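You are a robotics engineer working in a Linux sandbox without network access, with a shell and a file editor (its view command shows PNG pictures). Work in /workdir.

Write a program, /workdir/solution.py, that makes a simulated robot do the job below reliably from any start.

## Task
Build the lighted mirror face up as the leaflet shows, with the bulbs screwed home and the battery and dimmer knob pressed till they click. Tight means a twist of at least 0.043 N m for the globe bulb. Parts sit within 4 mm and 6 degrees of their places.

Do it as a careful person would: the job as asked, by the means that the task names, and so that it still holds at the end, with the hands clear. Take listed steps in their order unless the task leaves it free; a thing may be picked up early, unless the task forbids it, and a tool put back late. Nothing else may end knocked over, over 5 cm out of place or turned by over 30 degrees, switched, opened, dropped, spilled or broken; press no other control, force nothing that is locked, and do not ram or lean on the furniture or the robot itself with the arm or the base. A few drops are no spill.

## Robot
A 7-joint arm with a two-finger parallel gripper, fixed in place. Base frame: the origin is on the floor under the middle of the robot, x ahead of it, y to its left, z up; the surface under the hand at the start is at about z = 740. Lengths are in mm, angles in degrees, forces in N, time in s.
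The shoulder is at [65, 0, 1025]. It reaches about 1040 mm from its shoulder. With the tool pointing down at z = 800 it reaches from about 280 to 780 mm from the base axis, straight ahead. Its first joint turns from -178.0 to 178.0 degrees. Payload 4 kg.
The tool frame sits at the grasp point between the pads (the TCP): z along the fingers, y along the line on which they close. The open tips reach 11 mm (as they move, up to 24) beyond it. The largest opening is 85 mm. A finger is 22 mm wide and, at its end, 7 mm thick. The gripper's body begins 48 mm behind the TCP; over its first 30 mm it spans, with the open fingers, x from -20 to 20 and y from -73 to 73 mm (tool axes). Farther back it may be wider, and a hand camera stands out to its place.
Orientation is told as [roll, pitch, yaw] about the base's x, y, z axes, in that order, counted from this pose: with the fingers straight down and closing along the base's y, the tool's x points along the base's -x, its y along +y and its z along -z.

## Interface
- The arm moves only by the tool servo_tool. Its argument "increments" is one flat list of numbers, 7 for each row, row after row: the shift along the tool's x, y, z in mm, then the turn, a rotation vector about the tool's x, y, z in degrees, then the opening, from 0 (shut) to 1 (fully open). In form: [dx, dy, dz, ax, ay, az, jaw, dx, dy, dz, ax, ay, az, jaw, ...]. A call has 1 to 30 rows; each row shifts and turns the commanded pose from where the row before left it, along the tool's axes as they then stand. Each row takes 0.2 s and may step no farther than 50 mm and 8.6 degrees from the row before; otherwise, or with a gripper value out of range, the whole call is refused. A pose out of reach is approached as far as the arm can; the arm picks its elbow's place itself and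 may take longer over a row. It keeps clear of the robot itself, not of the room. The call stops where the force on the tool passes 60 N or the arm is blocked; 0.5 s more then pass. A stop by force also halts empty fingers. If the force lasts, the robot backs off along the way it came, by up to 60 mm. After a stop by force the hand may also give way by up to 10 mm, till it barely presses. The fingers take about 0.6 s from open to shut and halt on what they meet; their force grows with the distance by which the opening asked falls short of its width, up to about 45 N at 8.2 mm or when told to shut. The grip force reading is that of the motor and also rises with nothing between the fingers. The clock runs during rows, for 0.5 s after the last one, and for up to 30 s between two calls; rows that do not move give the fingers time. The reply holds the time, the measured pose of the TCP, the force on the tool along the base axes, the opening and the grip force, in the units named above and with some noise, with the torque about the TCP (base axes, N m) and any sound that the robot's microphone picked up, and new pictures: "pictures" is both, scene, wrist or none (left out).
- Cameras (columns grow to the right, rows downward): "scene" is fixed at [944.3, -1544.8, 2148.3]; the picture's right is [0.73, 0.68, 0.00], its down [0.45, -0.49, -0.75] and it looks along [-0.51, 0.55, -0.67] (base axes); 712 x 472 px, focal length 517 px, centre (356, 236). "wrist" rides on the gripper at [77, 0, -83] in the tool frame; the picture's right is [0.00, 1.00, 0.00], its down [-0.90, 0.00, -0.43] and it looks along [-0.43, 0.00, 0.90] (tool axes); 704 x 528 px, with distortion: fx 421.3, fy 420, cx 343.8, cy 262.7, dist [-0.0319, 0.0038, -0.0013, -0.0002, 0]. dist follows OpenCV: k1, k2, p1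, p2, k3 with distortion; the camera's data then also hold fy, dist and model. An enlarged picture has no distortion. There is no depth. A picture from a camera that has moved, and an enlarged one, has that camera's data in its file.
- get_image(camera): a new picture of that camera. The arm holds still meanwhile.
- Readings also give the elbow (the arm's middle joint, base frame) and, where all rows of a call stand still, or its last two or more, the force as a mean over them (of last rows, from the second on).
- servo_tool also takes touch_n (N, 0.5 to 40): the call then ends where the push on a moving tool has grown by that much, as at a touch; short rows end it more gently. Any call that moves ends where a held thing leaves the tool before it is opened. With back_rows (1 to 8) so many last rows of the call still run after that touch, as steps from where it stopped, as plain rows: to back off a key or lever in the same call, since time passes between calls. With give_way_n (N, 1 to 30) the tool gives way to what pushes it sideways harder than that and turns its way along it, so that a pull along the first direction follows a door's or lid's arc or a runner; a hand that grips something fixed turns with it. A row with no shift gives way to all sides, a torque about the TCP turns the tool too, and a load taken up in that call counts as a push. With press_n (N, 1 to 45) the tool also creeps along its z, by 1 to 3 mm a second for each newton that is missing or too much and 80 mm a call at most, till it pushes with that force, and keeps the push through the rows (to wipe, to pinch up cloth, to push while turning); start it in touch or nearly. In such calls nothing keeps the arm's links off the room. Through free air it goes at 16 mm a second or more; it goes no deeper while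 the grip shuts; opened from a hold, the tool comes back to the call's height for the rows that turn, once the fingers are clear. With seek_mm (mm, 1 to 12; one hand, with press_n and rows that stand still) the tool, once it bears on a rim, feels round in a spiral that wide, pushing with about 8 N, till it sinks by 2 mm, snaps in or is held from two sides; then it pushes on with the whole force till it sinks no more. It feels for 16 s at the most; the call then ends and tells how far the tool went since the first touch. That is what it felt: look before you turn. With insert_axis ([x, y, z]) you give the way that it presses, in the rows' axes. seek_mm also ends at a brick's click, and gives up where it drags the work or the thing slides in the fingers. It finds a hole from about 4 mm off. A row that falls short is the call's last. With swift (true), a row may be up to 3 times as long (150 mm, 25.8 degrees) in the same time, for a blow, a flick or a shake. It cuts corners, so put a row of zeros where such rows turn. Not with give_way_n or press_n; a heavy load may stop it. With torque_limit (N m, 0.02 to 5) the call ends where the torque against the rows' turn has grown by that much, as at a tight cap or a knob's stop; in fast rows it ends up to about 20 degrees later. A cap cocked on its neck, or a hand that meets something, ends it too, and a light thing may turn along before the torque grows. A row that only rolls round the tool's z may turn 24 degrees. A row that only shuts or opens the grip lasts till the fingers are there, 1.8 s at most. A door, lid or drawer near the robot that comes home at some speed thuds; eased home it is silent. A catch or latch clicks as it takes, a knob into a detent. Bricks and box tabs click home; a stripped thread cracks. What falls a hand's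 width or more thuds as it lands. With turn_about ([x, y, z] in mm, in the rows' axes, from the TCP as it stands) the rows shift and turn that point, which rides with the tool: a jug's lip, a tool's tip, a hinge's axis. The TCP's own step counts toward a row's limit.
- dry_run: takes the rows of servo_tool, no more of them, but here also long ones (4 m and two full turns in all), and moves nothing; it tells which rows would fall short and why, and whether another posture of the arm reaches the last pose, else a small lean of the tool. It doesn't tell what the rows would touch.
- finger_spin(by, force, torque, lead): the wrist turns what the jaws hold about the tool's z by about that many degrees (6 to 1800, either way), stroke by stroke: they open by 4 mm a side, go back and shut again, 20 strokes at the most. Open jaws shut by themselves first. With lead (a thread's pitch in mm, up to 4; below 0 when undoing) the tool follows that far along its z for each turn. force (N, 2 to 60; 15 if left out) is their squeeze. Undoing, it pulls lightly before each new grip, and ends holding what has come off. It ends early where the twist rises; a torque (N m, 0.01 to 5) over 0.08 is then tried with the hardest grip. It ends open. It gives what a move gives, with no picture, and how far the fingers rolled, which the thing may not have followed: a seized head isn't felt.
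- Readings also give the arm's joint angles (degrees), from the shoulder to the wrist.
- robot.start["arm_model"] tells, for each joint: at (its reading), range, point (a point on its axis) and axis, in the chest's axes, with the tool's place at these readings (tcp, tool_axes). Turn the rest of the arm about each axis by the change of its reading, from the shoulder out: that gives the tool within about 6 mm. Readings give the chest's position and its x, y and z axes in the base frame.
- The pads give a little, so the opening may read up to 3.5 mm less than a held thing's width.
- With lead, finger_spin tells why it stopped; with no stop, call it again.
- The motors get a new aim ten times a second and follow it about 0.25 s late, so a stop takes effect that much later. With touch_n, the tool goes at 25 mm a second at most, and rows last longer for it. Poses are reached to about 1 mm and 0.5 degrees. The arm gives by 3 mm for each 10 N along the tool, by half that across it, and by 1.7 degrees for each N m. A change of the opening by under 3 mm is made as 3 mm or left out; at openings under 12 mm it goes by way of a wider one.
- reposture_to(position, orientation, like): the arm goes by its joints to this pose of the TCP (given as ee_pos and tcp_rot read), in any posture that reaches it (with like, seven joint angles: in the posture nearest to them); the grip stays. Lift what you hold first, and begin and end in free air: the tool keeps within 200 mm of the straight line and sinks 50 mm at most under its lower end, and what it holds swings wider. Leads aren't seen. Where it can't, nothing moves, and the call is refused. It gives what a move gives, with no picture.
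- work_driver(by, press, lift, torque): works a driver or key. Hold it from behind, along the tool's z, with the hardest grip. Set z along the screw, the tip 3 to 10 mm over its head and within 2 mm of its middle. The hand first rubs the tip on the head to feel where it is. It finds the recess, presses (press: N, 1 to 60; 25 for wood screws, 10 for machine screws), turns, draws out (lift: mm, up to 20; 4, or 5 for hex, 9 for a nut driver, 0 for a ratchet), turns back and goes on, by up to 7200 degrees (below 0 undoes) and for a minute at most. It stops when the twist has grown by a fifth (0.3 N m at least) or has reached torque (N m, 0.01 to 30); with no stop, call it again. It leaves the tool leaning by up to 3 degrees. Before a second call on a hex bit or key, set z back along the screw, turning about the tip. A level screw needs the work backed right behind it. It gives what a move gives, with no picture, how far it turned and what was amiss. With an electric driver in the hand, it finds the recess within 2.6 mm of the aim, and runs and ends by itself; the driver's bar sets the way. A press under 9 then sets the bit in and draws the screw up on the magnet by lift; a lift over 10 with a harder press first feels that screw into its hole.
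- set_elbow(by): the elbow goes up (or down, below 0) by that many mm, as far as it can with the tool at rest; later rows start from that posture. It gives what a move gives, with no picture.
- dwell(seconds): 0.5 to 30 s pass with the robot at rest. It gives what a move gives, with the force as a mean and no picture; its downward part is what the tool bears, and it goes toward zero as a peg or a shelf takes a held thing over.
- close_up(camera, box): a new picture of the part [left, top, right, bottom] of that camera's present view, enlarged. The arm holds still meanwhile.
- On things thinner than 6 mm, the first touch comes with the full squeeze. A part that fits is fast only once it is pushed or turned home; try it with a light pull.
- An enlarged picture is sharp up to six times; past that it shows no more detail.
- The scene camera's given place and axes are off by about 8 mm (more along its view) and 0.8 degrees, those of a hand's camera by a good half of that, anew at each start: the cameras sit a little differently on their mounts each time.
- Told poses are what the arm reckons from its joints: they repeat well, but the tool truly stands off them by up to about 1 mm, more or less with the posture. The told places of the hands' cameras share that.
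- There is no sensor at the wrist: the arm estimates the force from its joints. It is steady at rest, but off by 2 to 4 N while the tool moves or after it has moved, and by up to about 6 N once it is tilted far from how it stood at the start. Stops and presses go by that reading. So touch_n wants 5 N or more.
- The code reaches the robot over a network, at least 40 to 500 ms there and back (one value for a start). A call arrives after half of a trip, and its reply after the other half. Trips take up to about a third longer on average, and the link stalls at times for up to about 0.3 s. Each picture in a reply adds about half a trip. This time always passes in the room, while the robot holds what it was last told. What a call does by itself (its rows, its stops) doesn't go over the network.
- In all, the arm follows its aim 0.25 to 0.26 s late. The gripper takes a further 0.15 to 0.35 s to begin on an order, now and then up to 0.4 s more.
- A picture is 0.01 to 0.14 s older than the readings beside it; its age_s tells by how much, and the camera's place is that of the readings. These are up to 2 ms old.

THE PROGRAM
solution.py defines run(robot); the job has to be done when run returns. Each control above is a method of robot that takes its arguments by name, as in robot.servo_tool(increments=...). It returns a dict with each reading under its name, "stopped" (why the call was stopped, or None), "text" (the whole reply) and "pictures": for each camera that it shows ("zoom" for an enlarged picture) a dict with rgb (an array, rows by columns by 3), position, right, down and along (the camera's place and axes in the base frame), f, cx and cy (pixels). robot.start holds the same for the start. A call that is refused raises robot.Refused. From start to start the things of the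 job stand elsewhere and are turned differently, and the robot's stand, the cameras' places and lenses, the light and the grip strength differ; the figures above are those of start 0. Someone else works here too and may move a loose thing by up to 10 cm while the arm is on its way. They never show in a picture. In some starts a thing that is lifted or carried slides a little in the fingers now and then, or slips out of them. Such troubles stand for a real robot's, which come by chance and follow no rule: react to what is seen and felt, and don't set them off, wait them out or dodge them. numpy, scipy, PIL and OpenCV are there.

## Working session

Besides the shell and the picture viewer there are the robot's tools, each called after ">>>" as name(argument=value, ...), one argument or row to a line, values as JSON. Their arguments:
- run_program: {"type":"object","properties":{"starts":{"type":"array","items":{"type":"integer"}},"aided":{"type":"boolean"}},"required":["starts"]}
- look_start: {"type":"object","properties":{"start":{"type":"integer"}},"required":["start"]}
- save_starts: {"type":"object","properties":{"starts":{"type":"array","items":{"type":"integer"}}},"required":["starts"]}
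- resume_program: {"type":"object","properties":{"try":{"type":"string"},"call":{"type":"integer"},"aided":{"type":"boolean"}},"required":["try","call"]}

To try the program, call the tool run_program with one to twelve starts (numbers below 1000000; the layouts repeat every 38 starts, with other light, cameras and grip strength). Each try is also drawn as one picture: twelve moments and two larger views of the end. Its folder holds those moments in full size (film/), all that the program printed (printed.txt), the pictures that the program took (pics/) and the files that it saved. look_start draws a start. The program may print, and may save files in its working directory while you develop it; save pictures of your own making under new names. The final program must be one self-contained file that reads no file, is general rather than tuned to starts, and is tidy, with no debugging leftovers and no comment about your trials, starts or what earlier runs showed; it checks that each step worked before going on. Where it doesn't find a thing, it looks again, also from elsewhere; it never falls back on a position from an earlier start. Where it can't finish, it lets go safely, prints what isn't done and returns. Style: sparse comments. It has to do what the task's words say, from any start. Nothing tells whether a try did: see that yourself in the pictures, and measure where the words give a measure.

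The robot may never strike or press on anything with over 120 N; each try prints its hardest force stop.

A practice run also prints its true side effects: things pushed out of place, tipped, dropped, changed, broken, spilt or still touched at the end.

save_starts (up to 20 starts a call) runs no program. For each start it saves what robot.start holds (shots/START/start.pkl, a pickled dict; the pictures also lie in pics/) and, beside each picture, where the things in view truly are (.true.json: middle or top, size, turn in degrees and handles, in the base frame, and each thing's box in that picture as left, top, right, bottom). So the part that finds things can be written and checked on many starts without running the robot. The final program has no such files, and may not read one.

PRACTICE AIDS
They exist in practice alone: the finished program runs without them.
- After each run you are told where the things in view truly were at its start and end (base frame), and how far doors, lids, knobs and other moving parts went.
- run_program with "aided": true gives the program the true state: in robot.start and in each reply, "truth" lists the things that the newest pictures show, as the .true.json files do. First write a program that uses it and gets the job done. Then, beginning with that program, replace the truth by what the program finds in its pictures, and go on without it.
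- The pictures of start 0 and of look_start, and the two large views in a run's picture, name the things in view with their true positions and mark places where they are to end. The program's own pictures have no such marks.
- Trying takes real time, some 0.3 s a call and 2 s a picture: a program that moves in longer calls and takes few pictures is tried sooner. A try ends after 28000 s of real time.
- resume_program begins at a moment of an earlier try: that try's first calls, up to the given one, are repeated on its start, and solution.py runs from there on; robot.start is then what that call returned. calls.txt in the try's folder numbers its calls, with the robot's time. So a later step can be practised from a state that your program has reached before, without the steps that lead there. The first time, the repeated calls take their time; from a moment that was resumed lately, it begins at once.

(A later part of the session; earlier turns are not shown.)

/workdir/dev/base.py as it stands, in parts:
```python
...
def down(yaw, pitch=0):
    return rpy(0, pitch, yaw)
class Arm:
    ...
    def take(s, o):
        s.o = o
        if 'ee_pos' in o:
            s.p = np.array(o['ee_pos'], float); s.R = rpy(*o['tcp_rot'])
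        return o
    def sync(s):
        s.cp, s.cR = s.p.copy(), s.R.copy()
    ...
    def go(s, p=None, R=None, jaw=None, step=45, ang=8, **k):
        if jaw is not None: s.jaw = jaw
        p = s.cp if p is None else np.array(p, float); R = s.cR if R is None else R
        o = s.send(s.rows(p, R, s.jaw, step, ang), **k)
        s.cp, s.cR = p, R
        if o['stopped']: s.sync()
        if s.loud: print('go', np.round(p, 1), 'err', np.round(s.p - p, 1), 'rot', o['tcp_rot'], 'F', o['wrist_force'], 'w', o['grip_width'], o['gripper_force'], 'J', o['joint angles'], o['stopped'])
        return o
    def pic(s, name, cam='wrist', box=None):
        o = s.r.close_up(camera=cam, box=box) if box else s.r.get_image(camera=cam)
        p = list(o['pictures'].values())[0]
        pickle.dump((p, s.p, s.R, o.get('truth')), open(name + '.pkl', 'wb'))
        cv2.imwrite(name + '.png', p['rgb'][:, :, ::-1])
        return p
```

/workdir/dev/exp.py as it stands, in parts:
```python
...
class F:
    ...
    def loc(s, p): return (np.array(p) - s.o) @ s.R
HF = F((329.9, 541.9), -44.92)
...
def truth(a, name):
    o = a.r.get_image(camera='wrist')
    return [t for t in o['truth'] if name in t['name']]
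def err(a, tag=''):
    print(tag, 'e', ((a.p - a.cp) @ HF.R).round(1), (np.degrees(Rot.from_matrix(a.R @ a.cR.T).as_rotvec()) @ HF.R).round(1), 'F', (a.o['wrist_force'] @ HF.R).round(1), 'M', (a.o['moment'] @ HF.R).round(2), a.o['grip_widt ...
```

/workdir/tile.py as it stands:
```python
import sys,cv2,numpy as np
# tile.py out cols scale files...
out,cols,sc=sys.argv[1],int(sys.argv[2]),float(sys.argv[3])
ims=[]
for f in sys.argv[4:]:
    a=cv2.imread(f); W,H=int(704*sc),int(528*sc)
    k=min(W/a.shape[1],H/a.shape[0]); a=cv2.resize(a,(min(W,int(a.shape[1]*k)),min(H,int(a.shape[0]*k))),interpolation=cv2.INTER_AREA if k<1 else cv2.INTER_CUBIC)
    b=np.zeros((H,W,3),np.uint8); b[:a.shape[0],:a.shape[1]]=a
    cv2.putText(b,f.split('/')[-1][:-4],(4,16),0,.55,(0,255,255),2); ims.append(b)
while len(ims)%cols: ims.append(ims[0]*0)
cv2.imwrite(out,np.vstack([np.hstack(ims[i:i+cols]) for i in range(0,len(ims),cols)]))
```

>>> run_program(
  starts=[0],
  aided=true,
)

```text
start 0: the program crashed; ended at 8 s after 8 calls; force stops 0; side effects: glo battery is still touched; picture: runs/015_start0/film.png
truly, at the start (base frame, mm): mirror housing middle [330.0, 542.0, 777.0], turned -45.0 degrees; mirror pane middle [103.0, 733.0, 771.0], turned -45.0 degrees; trim ring middle [492.0, 151.0, 753.0], turned -11.0 degrees; trim ring middle [428.0, 340.0, 753.0], turned 18.0 degrees; trim ring middle [505.0, 232.0, 753.0], turned 43.0 degrees; trim ring middle [327.0, 339.0, 753.0], turned -105.0 degrees; trim ring middle [429.0, 226.0, 753.0], turned -78.0 degrees; trim ring middle [569.0, 250.0, 753.0], turned -136.0 degrees; battery pack middle [217.0, 386.0, 754.0], turned 179.0 degrees; globe bulb middle [460.0, 411.0, 775.0], turned -45.0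 degrees; globe bulb middle [510.0, 361.0, 775.0], turned -45.0 degrees; globe bulb middle [559.0, 312.0, 775.0], turned -45.0 degrees; globe bulb middle [592.0, 484.0, 756.0], turned 76.0 degrees; globe bulb middle [559.0, 411.0, 775.0], turned -45.0 degrees; globe bulb middle [655.0, 348.0, 762.0], turned 24.0 degrees; black dimmer knob middle [76.0, 518.0, 751.0], turned -99.0 degrees
truly, at the end (base frame, mm): mirror housing middle [330.0, 542.0, 777.0], turned -45.0 degrees; mirror pane middle [103.0, 733.0, 771.0], turned -45.0 degrees; trim ring middle [492.0, 151.0, 753.0], turned -11.0 degrees; trim ring middle [428.0, 340.0, 753.0], turned 18.0 degrees; trim ring middle [505.0, 232.0, 753.0], turned 43.0 degrees; trim ring middle [327.0, 339.0, 753.0], turned -105.0 degrees; trim ring middle [429.0, 226.0, 753.0], turned -78.0 degrees; trim ring middle [569.0, 250.0, 753.0], turned -136.0 degrees; battery pack middle [337.0, 548.0, 823.0], turned 135.0 degrees; globe bulb middle [460.0, 411.0, 775.0], turned -45.0 degrees; globe bulb middle [510.0, 361.0, 775.0], turned -45.0 degrees; globe bulb middle [559.0, 312.0, 775.0], turned -45.0 degrees; globe bulb middle [592.0, 484.0, 756.0], turned 76.0 degrees; globe bulb middle [559.0, 411.0, 775.0], turned -45.0 degrees; globe bulb middle [655.0, 348.0, 762.0], turned 24.0 degrees; project board middle [305.0, 517.0, 755.0], turned -45.0 degrees
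 e [ 0.6 -0.   0.2] [ 0.1 -0.  -0. ] F [ 0.7 -1.3  0.1] M [0.23 0.16 0.03] 62.5 
 e [0.5 0.  0.4] [ 0.1 -0.  -0. ] F [ 0.5 -0.4  0.3] M [0.1  0.14 0.01] 44.8  mean force: [-0.03, -0.71, 0.02]
31.1
 e [0.4 0.4 0.8] [ 0.1 -0.  -0. ] F [ 0.8 -2.2 -0.9] M [0.24 0.2  0.  ] 44.8 
 e [0.7 0.  0. ] [-0.3 -0.2 -0.2] F [ 0.7 -1.3 -0.6] M [0.18 0.1  0.02] 44.8 
Traceback (most recent call last):
  File "solution.py", line 123, in run
    a.go(s + 30 * Z, down(-44.92)); err(a); a.pic('t2'); tr(a, 'battery', s)
                                                         ^^
NameError: name 'tr' is not defined. Did you mean: 'str'?
```

```bash
cd /workdir; cat >> dev/exp.py <<'EOF'
def tr(a, name, near):
    t = min(truth(a, name), key=lambda t: np.linalg.norm(np.array(t['centre']) - near), default=None)
    if t: print('   TRUE', HF.loc(t['centre']).round(1), {k: v for k, v in t.items() if k not in ('centre', 'size', 'box')})
EOF
grep -n "def tr" dev/*.py; cat dev/base.py dev/kin.py dev/exp.py dev/run.py > solution.py
```

```text
dev/exp.py:26:def truth(a, name):
dev/exp.py:31:def tr(a, name, near):
dev/m2.py:7:def tri(*obs):
```

>>> run_program(
  starts=[0],
  aided=true,
)

```text
start 0: the program ran to its end; ended at 29 s after 35 calls; force stops 0; side effects: none; picture: runs/016_start0/film.png
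truly, at the start (base frame, mm): mirror housing middle [330.0, 542.0, 777.0], turned -45.0 degrees; mirror pane middle [103.0, 733.0, 771.0], turned -45.0 degrees; trim ring middle [492.0, 151.0, 753.0], turned -11.0 degrees; trim ring middle [428.0, 340.0, 753.0], turned 18.0 degrees; trim ring middle [505.0, 232.0, 753.0], turned 43.0 degrees; trim ring middle [327.0, 339.0, 753.0], turned -105.0 degrees; trim ring middle [429.0, 226.0, 753.0], turned -78.0 degrees; trim ring middle [569.0, 250.0, 753.0], turned -136.0 degrees; battery pack middle [217.0, 386.0, 754.0], turned 179.0 degrees; globe bulb middle [460.0, 411.0, 775.0], turned -45.0 degrees; globe bulb middle [510.0, 361.0, 775.0], turned -45.0 degrees; globe bulb middle [559.0, 312.0, 775.0], turned -45.0 degrees; globe bulb middle [592.0, 484.0, 756.0], turned 76.0 degrees; globe bulb middle [559.0, 411.0, 775.0], turned -45.0 degrees; globe bulb middle [655.0, 348.0, 762.0], turned 24.0 degrees; black dimmer knob middle [76.0, 518.0, 751.0], turned -99.0 degrees
truly, at the end (base frame, mm): mirror housing middle [330.0, 542.0, 777.0], turned -45.0 degrees; mirror pane middle [103.0, 733.0, 771.0], turned -45.0 degrees; trim ring middle [492.0, 151.0, 753.0], turned -10.0 degrees; trim ring middle [428.0, 340.0, 753.0], turned 18.0 degrees; trim ring middle [505.0, 232.0, 753.0], turned 43.0 degrees; trim ring middle [327.0, 339.0, 753.0], turned -105.0 degrees; trim ring middle [429.0, 226.0, 753.0], turned -78.0 degrees; trim ring middle [569.0, 250.0, 753.0], turned -136.0 degrees; battery pack middle [337.0, 550.0, 776.0], turned 135.0 degrees; globe bulb middle [460.0, 411.0, 775.0], turned -45.0 degrees; globe bulb middle [510.0, 361.0, 775.0], turned -45.0 degrees; globe bulb middle [559.0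, 312.0, 775.0], turned -45.0 degrees; globe bulb middle [592.0, 484.0, 756.0], turned 76.0 degrees; globe bulb middle [559.0, 411.0, 775.0], turned -45.0 degrees; globe bulb middle [655.0, 349.0, 762.0], turned 24.0 degrees; project board middle [305.0, 517.0, 755.0], turned -45.0 degrees
 10. 788.] {'name': 'battery pack', 'yaw': 135.0, 'tilt': 1, 'foot_top_z': [779.0, 797.0]}
   TRUE [  0.  10. 789.] {'name': 'battery pack', 'yaw': 135.0, 'tilt': 1, 'foot_top_z': [780.0, 797.0]}
touch e [0. 0. 0.] [0. 0. 0.] F [3.6 0.6 0.2] M [-0.15  0.51  0.03] 0.0 stopped in row 6: the force on the tool changed by as much as was asked; the commanded pose now lies on the row's line, as far along as the tool got stopped in row 6: the force on the tool changed by as much as was asked; the commanded pose now lies on the row's line, as far along as the tool got
[1.40197594e-02 1.00409065e+01 8.20300000e+02]
   TRUE [  0.  10. 788.] {'name': 'battery pack', 'yaw': 135.0, 'tilt': 0, 'foot_top_z': [780.0, 796.0]}
press 10 e [0. 0. 0.] [0. 0. 0.] F [ 2.4 -4.1  9.6] M [0.01 0.27 0.11] 0.0  mean force: [-0.91, -4.56, 9.02]
[8.48290993e-02 1.01115184e+01 8.18900000e+02]
   TRUE [  0.  10. 787.] {'name': 'battery pack', 'yaw': 135.0, 'tilt': 0, 'foot_top_z': [778.0, 795.0]}
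press 20 e [0. 0. 0.] [0. 0. 0.] F [ 5.  -5.7 21. ] M [-0.24  0.4   0.07] 0.0  mean force: [-0.17, -6.05, 16.76]
[2.26645240e-01 1.03941634e+01 8.13700000e+02]
   TRUE [  0.  10. 781.] {'name': 'battery pack', 'yaw': 135.0, 'tilt': 0, 'foot_top_z': [773.0, 790.0]}
press 30 e [0. 0. 0.] [0. 0. 0.] F [  5.6 -10.8  30.7] M [-0.15  0.3   0.13] 0.0  mean force: [-3.1, -10.93, 28.59]
[-1.97618415e-01  1.03947557e+01  8.12400000e+02]
   TRUE [-7.00e-01  1.07e+01  7.80e+02] {'name': 'battery pack', 'yaw': 135.0, 'tilt': 0, 'foot_top_z': [772.0, 788.0]}
press 40 e [0. 0. 0.] [0. 0. 0.] F [  5.7 -10.4  39.3] M [-0.11  0.37  0.19] 0.0  mean force: [-3.18, -11.11, 37.28] heard: snap
[ -0.83036086  13.01193686 808.2       ]
   TRUE [-7.00e-01  1.07e+01  7.76e+02] {'name': 'battery pack', 'yaw': 135.0, 'tilt': 0, 'foot_top_z': [768.0, 784.0]}
   TRUE [-7.00e-01  1.07e+01  7.76e+02] {'name': 'battery pack', 'yaw': 135.0, 'tilt': 0, 'foot_top_z': [768.0, 784.0]}
   TRUE [0.00e+00 1.00e-01 7.77e+02] {'name': 'mirror housing', 'yaw': -45.0, 'tilt': 0, 'foot_top_z': [746.0, 808.0]}
clock: 28.9
ee_pos: [335.4, 546.8, 845.3]
tcp_rot: [-0.1, 0.0, -44.9]
wrist_force: [0.9, -2.0, 0.5]
mean force: [0.88, -2.22, 0.42]
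moment: [0.39, 0.19, 0.05]
grip_width: 84.8
gripper_force: 0.1
joint angles: [67.1, 51.2, 8.5, 64.1, -7.3, 65.3, 76.4]
elbow: [193.0, 300.9, 1288.0]
joints allow a turn about the tool's z of: [280.0, -130.0]
chest position: [-0.0, -0.0, 1024.8]
chest axes: [[1.0, 0.0, 0.0], [0.0, 1.0, 0.0], [0.0, 0.0, 1.0]]
```

```bash
cd /workdir; head -20 runs/016_start0/printed.txt | cut -c1-250; python tile.py /tmp/a.png 3 0.9 runs/016_start0/t{0,1,2,3,4,5}.png
```

```text
 e [ 0.4 -0.2 -0. ] [ 0.1 -0.   0.1] F [ 0.7 -1.7  0.2] M [0.3  0.17 0.06] 62.5 
 e [ 0.4 -0.2  0.3] [0.1 0.1 0.1] F [ 1.4 -1.8 -0.4] M [0.35 0.23 0.06] 44.8  mean force: [-0.59, -2.19, -0.23]
26.9
 e [0.3 0.4 0.8] [0.1 0.1 0.1] F [-0.6 -0.9 -0.8] M [ 0.04 -0.06  0.04] 44.8 
 e [-0.1  0.2  0.1] [0.2 0.  0. ] F [-0.1 -0.1 -0.5] M [-0.02  0.05 -0.06] 44.8 
   TRUE [-7.00e-01  9.30e+00  8.24e+02] {'name': 'battery pack', 'yaw': 135.0, 'tilt': 1, 'foot_top_z': [815.0, 833.0]}
 e [-0.2 -0.6 -0.6] [ 0.1 -0.1  0. ] F [ 1.5 -1.2 -0.2] M [ 0.08  0.22 -0.07] 44.8 
   TRUE [-7.00e-01  9.30e+00  7.97e+02] {'name': 'battery pack', 'yaw': 135.0, 'tilt': 1, 'foot_top_z': [788.0, 806.0]}
down e [0. 0. 0.] [0. 0. 0.] F [ 2.4 -0.6  1.6] M [-0.18  0.3  -0.02] 44.8 stopped in row 10: the force on the tool changed by as much as was asked; the commanded pose now lies on the row's line, as far along as the tool got stopped in row 10: the fo
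[1.56033362e-01 1.04649727e+01 8.05800000e+02]
   TRUE [  0.  10. 788.] {'name': 'battery pack', 'yaw': 135.0, 'tilt': 1, 'foot_top_z': [779.0, 797.0]}
   TRUE [  0.  10. 789.] {'name': 'battery pack', 'yaw': 135.0, 'tilt': 1, 'foot_top_z': [780.0, 797.0]}
touch e [0. 0. 0.] [0. 0. 0.] F [3.6 0.6 0.2] M [-0.15  0.51  0.03] 0.0 stopped in row 6: the force on the tool changed by as much as was asked; the commanded pose now lies on the row's line, as far along as the tool got stopped in row 6: the force o
[1.40197594e-02 1.00409065e+01 8.20300000e+02]
   TRUE [  0.  10. 788.] {'name': 'battery pack', 'yaw': 135.0, 'tilt': 0, 'foot_top_z': [780.0, 796.0]}
press 10 e [0. 0. 0.] [0. 0. 0.] F [ 2.4 -4.1  9.6] M [0.01 0.27 0.11] 0.0  mean force: [-0.91, -4.56, 9.02]
[8.48290993e-02 1.01115184e+01 8.18900000e+02]
   TRUE [  0.  10. 787.] {'name': 'battery pack', 'yaw': 135.0, 'tilt': 0, 'foot_top_z': [778.0, 795.0]}
press 20 e [0. 0. 0.] [0. 0. 0.] F [ 5.  -5.7 21. ] M [-0.24  0.4   0.07] 0.0  mean force: [-0.17, -6.05, 16.76]
[2.26645240e-01 1.03941634e+01 8.13700000e+02]
```

View /tmp/a.png

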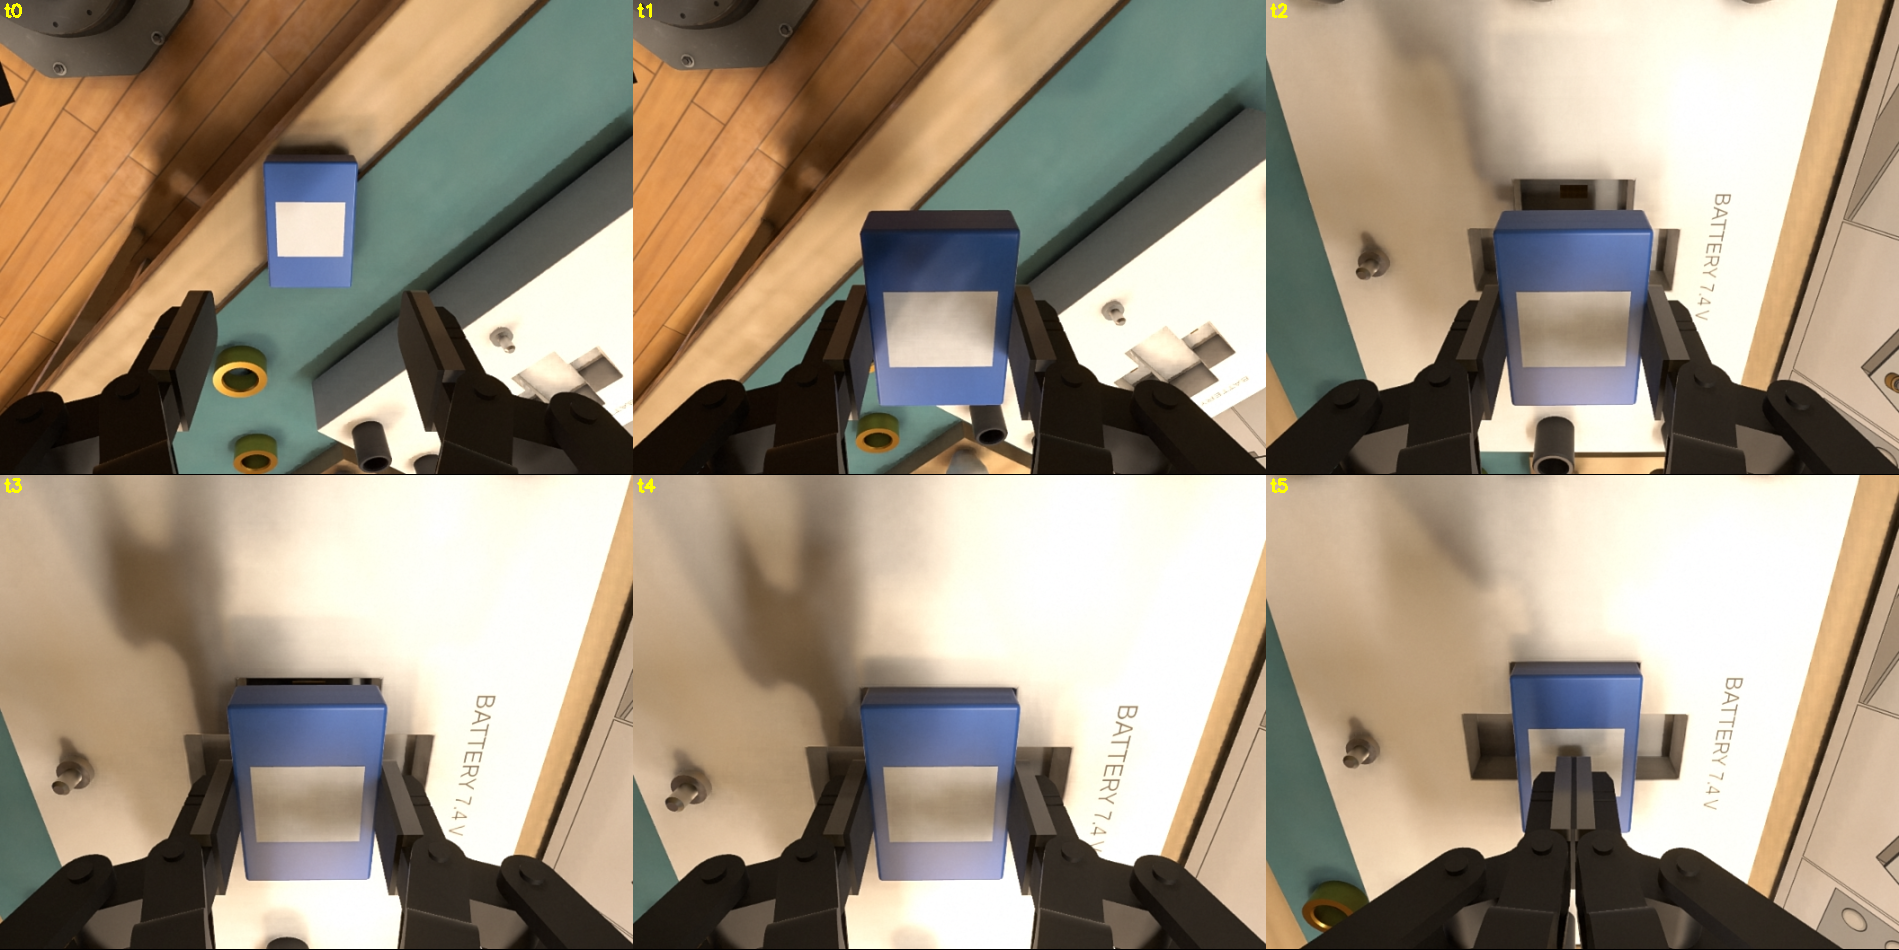

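```bash
cd /workdir
cat >> dev/exp.py <<'EOF'
def tilt(n):
    n = np.array(n, float); n /= np.linalg.norm(n); c = np.cross(Z, n)
    return Rot.from_rotvec(c / max(np.linalg.norm(c), 1e-9) * np.arccos(n[2])).as_matrix()
def lean(az, b):
    return Rot.from_euler('z', az, degrees=True).as_matrix() @ Rot.from_euler('y', -b, degrees=True).as_matrix() @ down(180)
np.set_printoptions(suppress=True)
EOF
cat > dev/run.py <<'EOF'
def run(robot):
    global HF
    HF = F((329.3, 541.2), -44.92)
    a = Arm(robot)
    a.go(a.p + 60 * Z, down(-135), jaw=46 / 85)
    G = np.array([656, 340.7, 765])
    R = lean(98, 25); print(R.round(2))
    g = G - 15 * R[:, 2]
    a.go(g - 130 * R[:, 2], R); err(a); a.pic('l0')
    a.go(g - 50 * R[:, 2]); err(a); a.pic('l1'); a.pic('l1z', box=[230, 150, 460, 400])
    a.go(g, step=10, touch_n=8); err(a); a.pic('l2')
    a.go(jaw=33 / 85); err(a); a.pic('l3'); tr(a, 'bulb', G)
    a.go(g + 100 * Z); err(a); a.pic('l4'); a.pic('l4z', box=[230, 150, 460, 420])
    R = lean(90, -43); S = HF(325, 70, 783); g = S - 15 * R[:, 2]
    a.go(g + 70 * Z, R); err(a); a.pic('l5'); tr(a, 'bulb', S + 70 * Z); print(a.o['joint angles'])
    a.go(g + 18 * Z, R); err(a); a.pic('l6'); tr(a, 'bulb', S + 18 * Z); a.pic('l6z', box=[230, 150, 460, 420])
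    a.go(g + 2 * Z, step=2, touch_n=6); err(a); print(a.p - g); a.pic('l7'); tr(a, 'bulb', S)
    a.go(jaw=50 / 85); tr(a, 'bulb', S)
    a.go(a.cp - 50 * R[:, 2]); a.pic('l8'); tr(a, 'bulb', S)
    a.go(HF(200, -50, 930), down(-90))
    T = tilt([-.195, -.195, .961]); n = T @ Z
    K = np.array([76, 518, 751.]); g = K + 19 * n
    a.go(HF(-100, -180, 900), down(-135), jaw=42 / 85)
    a.go(g + 60 * n, T @ down(-135)); a.pic('k0')
    a.go(g, step=10); err(a)
    a.go(jaw=19 / 85); err(a); print(a.o['gripper_force'])
    a.go(g + 100 * Z, down(-135)); a.pic('k1')
    s = HF(0, -74, 798 + 8 + 19)
    a.go(s + 25 * Z); a.pic('k2'); tr(a, 'knob', s)
    a.go(s + 3 * Z); err(a); a.pic('k3'); tr(a, 'knob', s)
    a.go(s - 12 * Z, step=2, touch_n=6); err(a); print(HF.loc(a.p)); a.pic('k4'); tr(a, 'knob', s)
    for f in (8, 14):
        a.take(robot.servo_tool(increments=[0, 0, 0, 0, 0, 0, 19 / 85] * 8, press_n=f)); a.sync(); err(a, 'press %d' % f); print(HF.loc(a.p)); tr(a, 'knob', s)
    a.go(jaw=42 / 85); a.go(s + 20 * Z); a.go(jaw=0); a.pic('k5'); tr(a, 'knob', s)
    a.go(HF(0, -74, 820), step=3, touch_n=6); err(a, 'touch'); print(HF.loc(a.p)); tr(a, 'knob', s)
    for f in (10, 20, 30, 40):
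        a.take(robot.servo_tool(increments=[0, 0, 0, 0, 0, 0, 0] * 8, press_n=f)); a.sync(); err(a, 'press %d' % f); print(HF.loc(a.p)); tr(a, 'knob', s)
        if 'snap' in a.o['text'] or 'click' in a.o['text']: break
    a.go(s + 60 * Z); a.go(jaw=1); a.pic('k6'); tr(a, 'knob', s)
EOF
cat dev/base.py dev/kin.py dev/exp.py dev/run.py > solution.py
```

```text
(no output)
```

>>> resume_program(
  try="runs/014_start0",
  call=118,
  aided=true,
)

```text
start 0: the program ran to its end; ended at 293 s after 69 calls; force stops 0; side effects: none; picture: runs/017_start0/film.png
truly, at the start (base frame, mm): mirror housing middle [330.0, 542.0, 777.0], turned -45.0 degrees; mirror pane middle [103.0, 733.0, 771.0], turned -45.0 degrees; trim ring middle [492.0, 151.0, 753.0], turned -11.0 degrees; trim ring middle [428.0, 340.0, 753.0], turned 18.0 degrees; trim ring middle [505.0, 232.0, 753.0], turned 43.0 degrees; trim ring middle [327.0, 339.0, 753.0], turned -105.0 degrees; trim ring middle [429.0, 226.0, 753.0], turned -78.0 degrees; trim ring middle [569.0, 250.0, 753.0], turned -136.0 degrees; battery pack middle [217.0, 386.0, 754.0], turned 179.0 degrees; globe bulb middle [460.0, 411.0, 775.0], turned -45.0 degrees; globe bulb middle [510.0, 361.0, 775.0], turned -45.0 degrees; globe bulb middle [559.0, 312.0, 775.0], turned -45.0 degrees; globe bulb middle [592.0, 484.0, 756.0], turned 76.0 degrees; globe bulb middle [559.0, 411.0, 775.0], turned -45.0 degrees; globe bulb middle [655.0, 348.0, 762.0], turned 24.0 degrees; black dimmer knob middle [76.0, 518.0, 751.0], turned -99.0 degrees
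truly, at the end (base frame, mm): mirror housing middle [329.0, 542.0, 777.0], turned -45.0 degrees; mirror pane middle [330.0, 542.0, 787.0], turned -45.0 degrees; trim ring middle [492.0, 152.0, 753.0], turned -11.0 degrees; trim ring middle [356.0, 419.0, 796.0], turned 17.0 degrees; trim ring middle [505.0, 232.0, 753.0], turned 43.0 degrees; trim ring middle [327.0, 339.0, 753.0], turned -105.0 degrees; trim ring middle [429.0, 226.0, 753.0], turned -78.0 degrees; trim ring middle [569.0, 251.0, 753.0], turned -136.0 degrees; battery pack middle [216.0, 386.0, 754.0], turned 179.0 degrees; globe bulb middle [355.0, 420.0, 821.0], turned -41.0 degrees; globe bulb middle [510.0, 362.0, 775.0], turned -45.0 degrees; globe bulb middle [559.0, 312.0, 775.0], turned -45.0 degrees; globe bulb middle [592.0, 484.0, 756.0], turned 76.0 degrees; globe bulb middle [559.0, 411.0, 775.0], turned -45.0 degrees; globe bulb middle [710.0, 483.0, 756.0], turned 38.0 degrees; black dimmer knob middle [76.0, 518.0, 751.0], turned -98.0 degrees
]
   TRUE [-163.  -195.3  751. ] {'name': 'black dimmer knob', 'yaw': -98.0, 'tilt': 15, 'foot_top_z': [739.0, 764.0]}
press 8 e [0. 0. 0.] [0. 0. 0.] F [ 0.4 -0.2 -0.5] M [0.06 0.06 0.08] 18.8  mean force: [0.47, -1.07, -0.5]
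[ 30.48825783 -92.74435904 832.6       ]
   TRUE [-163.  -195.3  751. ] {'name': 'black dimmer knob', 'yaw': -98.0, 'tilt': 15, 'foot_top_z': [739.0, 764.0]}
press 14 e [0. 0. 0.] [0. 0. 0.] F [ 7.3 -5.  11.2] M [0.1  0.04 0.07] 19.2  mean force: [0.97, -5.52, 6.36]
[ 24.4860507  -86.86698637 817.6       ]
   TRUE [-163.  -195.3  751. ] {'name': 'black dimmer knob', 'yaw': -98.0, 'tilt': 15, 'foot_top_z': [739.0, 764.0]}
   TRUE [-163.  -195.3  751. ] {'name': 'black dimmer knob', 'yaw': -98.0, 'tilt': 15, 'foot_top_z': [739.0, 764.0]}
touch e [0. 0. 0.] [0. 0. 0.] F [1.9 0.5 0.4] M [-0.06  0.33  0.24] 0.0 stopped in row 9: the force on the tool changed by as much as was asked; the commanded pose now lies on the row's line, as far along as the tool got stopped in row 9: the force on the tool changed by as much as was asked; the commanded pose now lies on the row's line, as far along as the tool got
[ -1.44588531 -73.32502585 819.        ]
   TRUE [-163.  -195.3  751. ] {'name': 'black dimmer knob', 'yaw': -98.0, 'tilt': 15, 'foot_top_z': [739.0, 764.0]}
press 10 e [0. 0. 0.] [0. 0. 0.] F [ 4.7 -3.2  8. ] M [-0.13  0.2   0.25] 0.0  mean force: [1.29, -5.54, 7.74]
[ -1.51649719 -73.25421651 819.        ]
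   TRUE [-163.  -195.3  751. ] {'name': 'black dimmer knob', 'yaw': -98.0, 'tilt': 15, 'foot_top_z': [739.0, 764.0]}
press 20 e [0. 0. 0.] [0. 0. 0.] F [ 9.  -7.  16.1] M [-0.25  0.12  0.24] 0.0  mean force: [1.39, -11.2, 15.77]
[ -1.79914216 -73.11240037 818.9       ]
   TRUE [-163.  -195.3  751. ] {'name': 'black dimmer knob', 'yaw': -98.0, 'tilt': 15, 'foot_top_z': [739.0, 764.0]}
press 30 e [0. 0. 0.] [0. 0. 0.] F [ 12.1 -11.   24.2] M [-0.32  0.02  0.25] 0.0  mean force: [0.85, -16.19, 23.94]
[ -2.2230109  -72.82896555 819.1       ]
   TRUE [-163.  -195.3  751. ] {'name': 'black dimmer knob', 'yaw': -98.0, 'tilt': 15, 'foot_top_z': [739.0, 764.0]}
press 40 e [0. 0. 0.] [0. 0. 0.] F [ 16.9 -15.4  34.2] M [-0.42 -0.13  0.22] 0.0  mean force: [0.93, -22.4, 32.56]
[ -2.57626775 -72.61634007 819.1       ]
   TRUE [-163.  -195.3  751. ] {'name': 'black dimmer knob', 'yaw': -98.0, 'tilt': 15, 'foot_top_z': [739.0, 764.0]}
   TRUE [-163.  -195.3  751. ] {'name': 'black dimmer knob', 'yaw': -98.0, 'tilt': 15, 'foot_top_z': [739.0, 764.0]}
```

```bash
cd /workdir; head -32 runs/017_start0/printed.txt | cut -c1-250; python tile.py /tmp/a.png 4 0.7 runs/017_start0/{l0,l1,l1z,l2,l3,l4,l4z,l5,l6,l7,l8,k0}.png
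```

```text
[[-0.13  0.99 -0.06]
 [ 0.9   0.14  0.42]
 [ 0.42 -0.   -0.91]]
 e [-1.1  2.  -0.8] [-0.3  0.1  0.3] F [ 1.3 -1.1 -1.4] M [0.16 0.23 0.05] 46.0 
 e [-2.   2.7 -0.5] [-0.3  0.1  0.4] F [-0.8 -1.6 -1.1] M [ 0.3  -0.11  0.02] 46.0 
 e [-0.7  1.6 -0.5] [-0.3  0.1  0.3] F [ 1.3 -1.5  0. ] M [0.13 0.08 0.12] 46.0 
 e [-0.6  1.6 -0.4] [-0.3  0.1  0.3] F [ 1.9 -1.5 -0.3] M [0.16 0.18 0.12] 37.2  mean force: [0.05, -2.25, 0.18]
   TRUE [368.5  94.6 762. ] {'name': 'globe bulb', 'yaw': 23.0, 'tilt': 68, 'foot_top_z': [727.0, 797.0]}
 e [-0.9  1.8 -2.3] [-0.3  0.1  0.3] F [-0.1  0.5 -0.7] M [-0.   -0.06  0.1 ] 37.2 
 e [22.4  3.2  4. ] [17.5 20.   3.1] F [1.  0.6 1.4] M [-0.03  0.31  0.05] 37.2  out of reach, approached as far as the arm can: row 6 (row 6: joint 4 at its end (1 is at the shoulder); short by 3.0 mm and 4.0 degrees)
   TRUE [342.3  79.8 847. ] {'name': 'globe bulb', 'yaw': 47.0, 'tilt': 28, 'foot_top_z': [812.0, 882.0]}
[37.8, 78.1, -12.4, 2.6, 25.8, 109.2, 58.5]
 e [ 3.7 16.   8.2] [18.  20.   3.4] F [-0.1 -0.6  1.5] M [0.12 0.15 0.15] 37.2 
   TRUE [324.6  93.2 801. ] {'name': 'globe bulb', 'yaw': 47.0, 'tilt': 28, 'foot_top_z': [765.0, 836.0]}
 e [ 4.2 15.4 25.3] [17.9 20.1  3.3] F [1.6 0.9 0.2] M [-0.19  0.28 -0.14] 37.2  out of reach, approached as far as the arm can: row 1 (row 1: joint 4 at its end (1 is at the shoulder); short by 3.0 mm and 0.0 degrees)
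[13.84133041  7.99209177 27.32969448]
   TRUE [323.9  92.5 801. ] {'name': 'globe bulb', 'yaw': 47.0, 'tilt': 28, 'foot_top_z': [765.0, 836.0]}
   TRUE [324.5  -0.1 775. ] {'name': 'globe bulb', 'yaw': -45.0, 'tilt': 0, 'foot_top_z': [748.0, 802.0]}
   TRUE [324.5  -0.1 775. ] {'name': 'globe bulb', 'yaw': -45.0, 'tilt': 0, 'foot_top_z': [748.0, 802.0]}
 e [ 33.4 -24.   58.6] [18.3 19.9  3.2] F [ 2.3 -1.7 -0.3] M [0.19 0.25 0.33] 42.0 
 e [ 33.6 -24.2  58.5] [18.3 19.9  3.2] F [ 2.3 -1.6 -0.4] M [0.2  0.25 0.32] 18.8  mean force: [0.49, -2.8, -0.36]
0.1
   TRUE [-163.  -195.3  751. ] {'name': 'black dimmer knob', 'yaw': -98.0, 'tilt': 15, 'foot_top_z': [739.0, 764.0]}
 e [ 43.6 -29.8  38.7] [18.2 19.9  3.3] F [-0.1 -1.1 -1. ] M [ 0.15 -0.15  0.  ] 18.8 
   TRUE [-163.  -195.3  751. ] {'name': 'black dimmer knob', 'yaw': -98.0, 'tilt': 15, 'foot_top_z': [739.0, 764.0]}
 e [ 38.3 -26.3  39.9] [18.2 19.9  3.3] F [ 1.8 -2.1 -0.9] M [0.24 0.21 0.12] 18.8 
[  38.25595939 -100.25054399  852.9       ]
   TRUE [-163.  -195.3  751. ] {'name': 'black dimmer knob', 'yaw': -98.0, 'tilt': 15, 'foot_top_z': [739.0, 764.0]}
press 8 e [0. 0. 0.] [0. 0. 0.] F [ 0.4 -0.2 -0.5] M [0.06 0.06 0.08] 18.8  mean force: [0.47, -1.07, -0.5]
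[ 30.48825783 -92.74435904 832.6       ]
   TRUE [-163.  -195.3  751. ] {'name': 'black dimmer knob', 'yaw': -98.0, 'tilt': 15, 'foot_top_z': [739.0, 764.0]}
press 14 e [0. 0. 0.] [0. 0. 0.] F [ 7.3 -5.  11.2] M [0.1  0.04 0.07] 19.2  mean force: [0.97, -5.52, 6.36]
```

View /tmp/a.png

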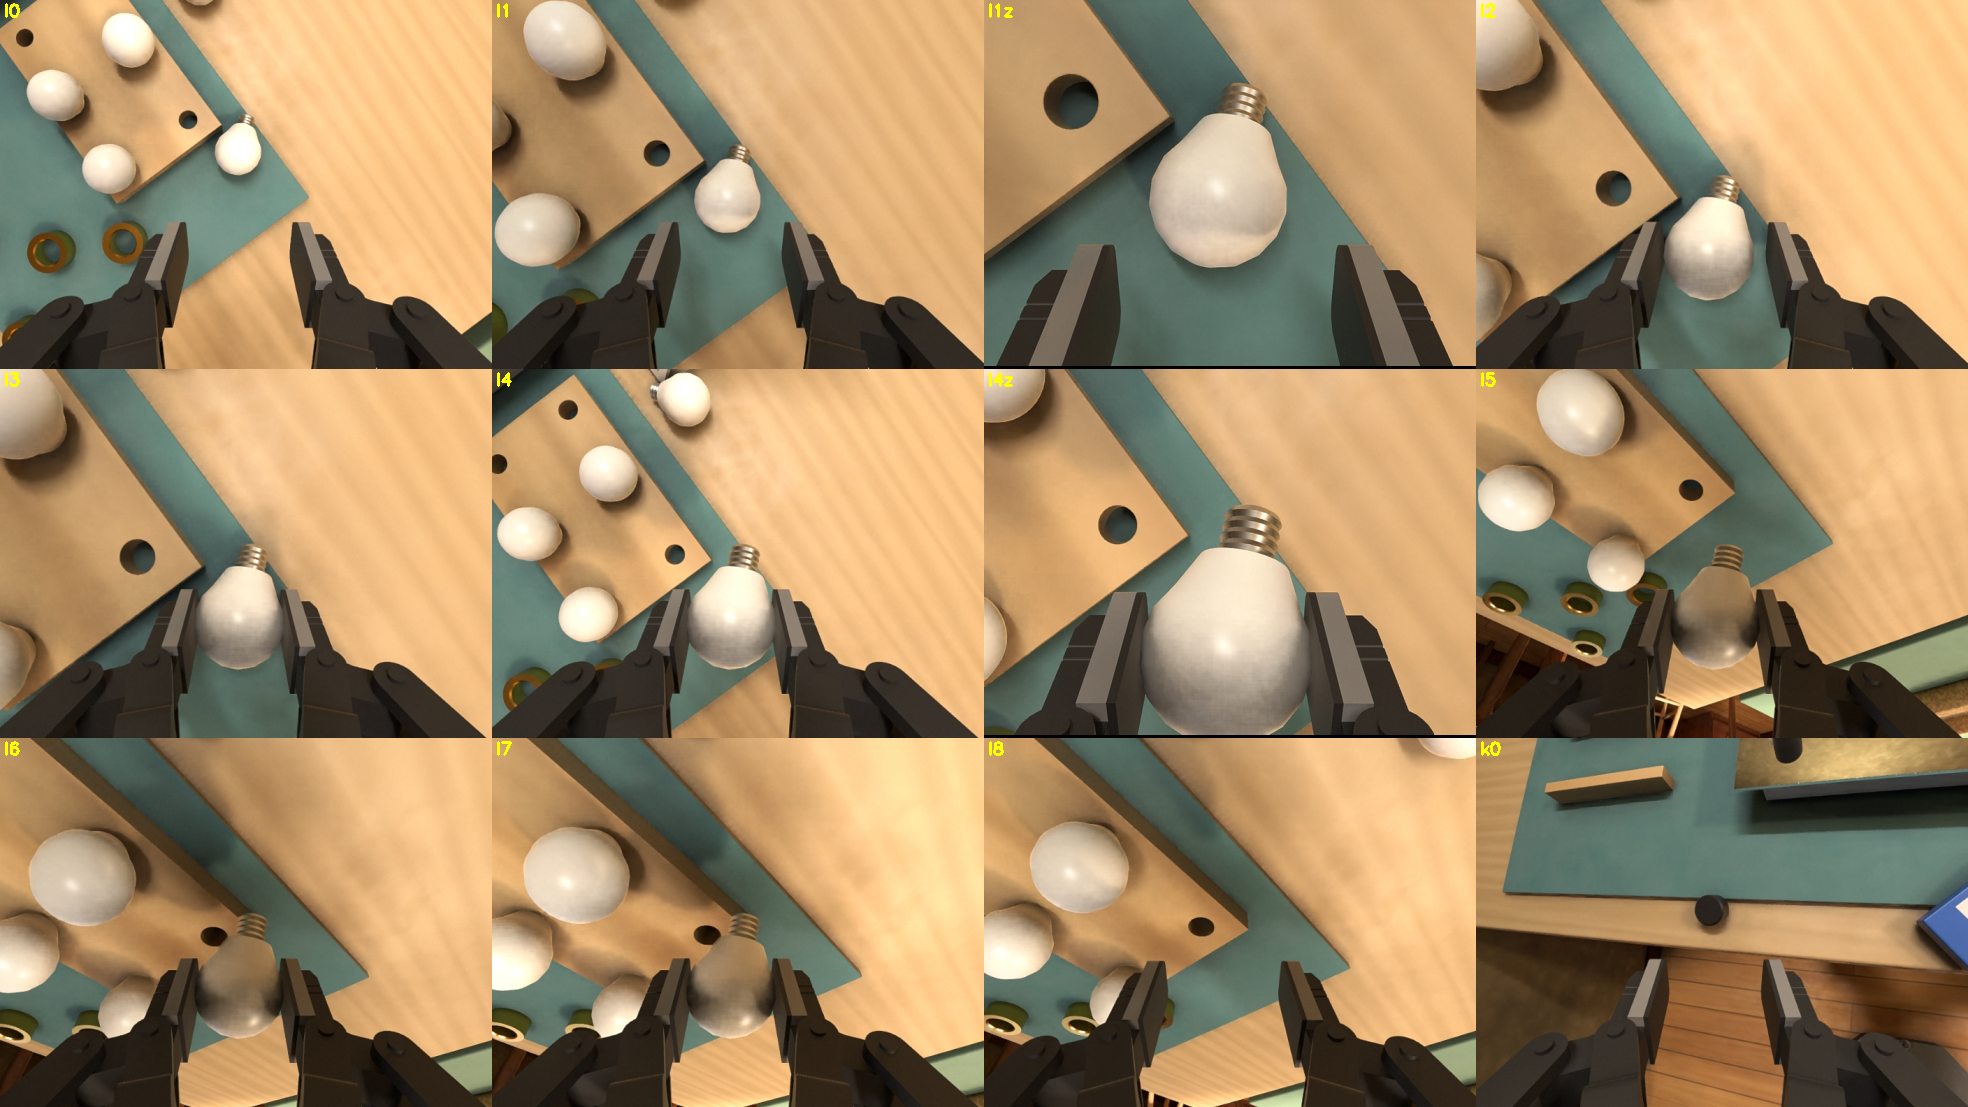

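```bash
cd /workdir
sed -i "s/if o\['stopped'\]: s.sync()/if o['stopped'] or 'out of reach' in o['text']: s.sync()/" dev/base.py
cat > dev/run.py <<'EOF'
def run(robot):
    global HF
    HF = F((329.3, 541.2), -44.92)
    a = Arm(robot)
    a.go(a.p + 10 * Z, down(-135), jaw=54 / 85); a.sync()
    s = HF(105, -68, 829 + 13)
    a.go(s, step=20); err(a)
    def spin(by, t, lead):
        a.take(robot.finger_spin(by=by, force=15, torque=t, lead=lead)); a.sync(); err(a, 'spin %s %s' % (by, t)); tr(a, 'bulb', s)
    for t in (.03, .04, .05, .06, .07): spin(-20, t, -2.8)
    a.go(s, down(-135))
    spin(200, .06, 2.8)
    for t in (.07, .08): spin(60, t, 2.8)
    a.jaw = 54 / 85
    a.go(s + 70 * Z, down(-135))
    T = tilt([-.195, -.195, .961]); n = T @ Z
    K = np.array([76, 518, 751.]); g = K + 19 * n
    a.go(HF(-100, -180, 900), down(-135), jaw=42 / 85); a.sync()
    a.go(g + 60 * n, T @ down(-135)); a.pic('k0')
    a.go(g, step=10); err(a)
    a.go(jaw=19 / 85); err(a); print(a.o['gripper_force'])
    a.go(g + 100 * Z, down(-135)); a.pic('k1')
    s = HF(0, -74, 798 + 8 + 19)
    a.go(s + 25 * Z); a.pic('k2'); tr(a, 'knob', s)
    a.go(s + 3 * Z); err(a); a.pic('k3'); tr(a, 'knob', s)
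    a.go(s - 12 * Z, step=2, touch_n=6); err(a); print(HF.loc(a.p)); a.pic('k4'); tr(a, 'knob', s)
    a.go(jaw=42 / 85); a.go(s + 20 * Z); a.go(jaw=0); a.pic('k5'); tr(a, 'knob', s)
    a.go(HF(0, -74, 820), step=3, touch_n=6); err(a, 'touch'); print(HF.loc(a.p)); tr(a, 'knob', s)
    for f in (10, 20, 30, 40):
        a.take(robot.servo_tool(increments=[0, 0, 0, 0, 0, 0, 0] * 8, press_n=f)); a.sync(); err(a, 'press %d' % f); print(HF.loc(a.p)); tr(a, 'knob', s)
        if 'snap' in a.o['text'] or 'click' in a.o['text']: break
    a.go(s + 60 * Z); a.go(jaw=54 / 85); a.pic('k6'); tr(a, 'knob', s)
    s = HF(105, -68, 829 + 13)
    a.go(s + 50 * Z); a.go(s, step=20)
    for t in (.1, .13, .17, .22, .3, .45):
        spin(60, t, 2.8)
        if 'crack' in a.o['text']: break
    a.jaw = 54 / 85
    a.go(s + 70 * Z, down(-135))
EOF
cat dev/base.py dev/kin.py dev/exp.py dev/run.py > solution.py
```

```text
(no output)
```

>>> resume_program(
  try="runs/014_start0",
  call=118,
  aided=true,
)

```text
start 0: the program ran to its end; ended at 427 s after 68 calls; force stops 0; side effects: none; picture: runs/018_start0/film.png
truly, at the start (base frame, mm): mirror housing middle [330.0, 542.0, 777.0], turned -45.0 degrees; mirror pane middle [103.0, 733.0, 771.0], turned -45.0 degrees; trim ring middle [492.0, 151.0, 753.0], turned -11.0 degrees; trim ring middle [428.0, 340.0, 753.0], turned 18.0 degrees; trim ring middle [505.0, 232.0, 753.0], turned 43.0 degrees; trim ring middle [327.0, 339.0, 753.0], turned -105.0 degrees; trim ring middle [429.0, 226.0, 753.0], turned -78.0 degrees; trim ring middle [569.0, 250.0, 753.0], turned -136.0 degrees; battery pack middle [217.0, 386.0, 754.0], turned 179.0 degrees; globe bulb middle [460.0, 411.0, 775.0], turned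 -45.0 degrees; globe bulb middle [510.0, 361.0, 775.0], turned -45.0 degrees; globe bulb middle [559.0, 312.0, 775.0], turned -45.0 degrees; globe bulb middle [592.0, 484.0, 756.0], turned 76.0 degrees; globe bulb middle [559.0, 411.0, 775.0], turned -45.0 degrees; globe bulb middle [655.0, 348.0, 762.0], turned 24.0 degrees; black dimmer knob middle [76.0, 518.0, 751.0], turned -99.0 degrees
truly, at the end (base frame, mm): mirror housing middle [329.0, 541.0, 777.0], turned -45.0 degrees; mirror pane middle [329.0, 542.0, 787.0], turned -45.0 degrees; trim ring middle [492.0, 151.0, 753.0], turned -11.0 degrees; trim ring middle [355.0, 419.0, 796.0], turned 18.0 degrees; trim ring middle [505.0, 232.0, 753.0], turned 43.0 degrees; trim ring middle [327.0, 339.0, 753.0], turned -105.0 degrees; trim ring middle [429.0, 226.0, 753.0], turned -78.0 degrees; trim ring middle [569.0, 250.0, 753.0], turned -136.0 degrees; battery pack middle [216.0, 386.0, 754.0], turned 179.0 degrees; globe bulb middle [355.0, 419.0, 821.0], turned -43.0 degrees; globe bulb middle [510.0, 361.0, 775.0], turned -45.0 degrees; globe bulb middle [559.0, 312.0, 775.0], turned -45.0 degrees; globe bulb middle [592.0, 484.0, 756.0], turned 76.0 degrees; globe bulb middle [559.0, 411.0, 775.0], turned -45.0 degrees; globe bulb middle [655.0, 348.0, 762.0], turned 23.0 degrees; black dimmer knob middle [276.0, 489.0, 797.0], turned -100.0 degrees
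.0  mean force: [-1.99, -6.51, 28.35] heard: snap
[ -0.8093911  -73.25520382 829.3       ]
   TRUE [ -0.2 -73.9 797. ] {'name': 'black dimmer knob', 'yaw': -100.0, 'tilt': 0, 'foot_top_z': [789.0, 805.0]}
   TRUE [ -0.2 -73.9 797. ] {'name': 'black dimmer knob', 'yaw': -100.0, 'tilt': 0, 'foot_top_z': [789.0, 805.0]}
spin 60 0.1 e [0. 0. 0.] [0. 0. 0.] F [ 1.3 -0.8 -1.2] M [0.06 0.29 0.12] 53.5 the twist at the wrist rose to the torque asked for mean force: [0.47, -1.45, -1.17] fingers rolled: 1.0 strokes: 2 stopped: the twist at the wrist rose to the torque asked for
   TRUE [104.5 -68.4 821. ] {'name': 'globe bulb', 'yaw': -44.0, 'tilt': 0, 'foot_top_z': [794.0, 848.0]}
spin 60 0.13 e [0. 0. 0.] [0. 0. 0.] F [ 0.8  0.2 -0.7] M [0.02 0.19 0.03] 52.8 the twist at the wrist rose to the torque asked for mean force: [0.71, -0.43, -0.74] fingers rolled: 2.0 strokes: 2 stopped: the twist at the wrist rose to the torque asked for
   TRUE [104.5 -68.4 821. ] {'name': 'globe bulb', 'yaw': -43.0, 'tilt': 0, 'foot_top_z': [794.0, 848.0]}
spin 60 0.17 e [0. 0. 0.] [0. 0. 0.] F [ 1.5  0.6 -0.5] M [-0.09  0.26  0.16] 54.0 the twist at the wrist rose to the torque asked for mean force: [1.18, -0.37, -0.15] fingers rolled: 2.0 strokes: 2 stopped: the twist at the wrist rose to the torque asked for
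   TRUE [104.5 -68.4 821. ] {'name': 'globe bulb', 'yaw': -44.0, 'tilt': 0, 'foot_top_z': [794.0, 848.0]}
spin 60 0.22 e [0. 0. 0.] [0. 0. 0.] F [ 1.6 -0.3 -0.9] M [0.03 0.16 0.  ] 53.5 the twist at the wrist rose to the torque asked for mean force: [0.99, -1.44, -0.88] fingers rolled: 2.0 strokes: 2 stopped: the twist at the wrist rose to the torque asked for
   TRUE [104.5 -68.4 821. ] {'name': 'globe bulb', 'yaw': -44.0, 'tilt': 0, 'foot_top_z': [794.0, 848.0]}
spin 60 0.3 e [0. 0. 0.] [0. 0. 0.] F [ 0.1  1.6 -0.6] M [-0.24 -0.01  0.02] 53.5 the twist at the wrist rose to the torque asked for mean force: [1.04, 1.03, -0.46] fingers rolled: 2.0 strokes: 2 stopped: the twist at the wrist rose to the torque asked for
   TRUE [104.5 -68.4 821. ] {'name': 'globe bulb', 'yaw': -44.0, 'tilt': 0, 'foot_top_z': [794.0, 848.0]}
spin 60 0.45 e [0. 0. 0.] [0. 0. 0.] F [ 1.1 -0.3 -1.1] M [0.1  0.2  0.05] 54.0 the twist at the wrist rose to the torque asked for mean force: [0.74, -1.21, -1.08] fingers rolled: 2.0 strokes: 2 stopped: the twist at the wrist rose to the torque asked for
   TRUE [104.5 -68.4 821. ] {'name': 'globe bulb', 'yaw': -43.0, 'tilt': 0, 'foot_top_z': [794.0, 848.0]}
```

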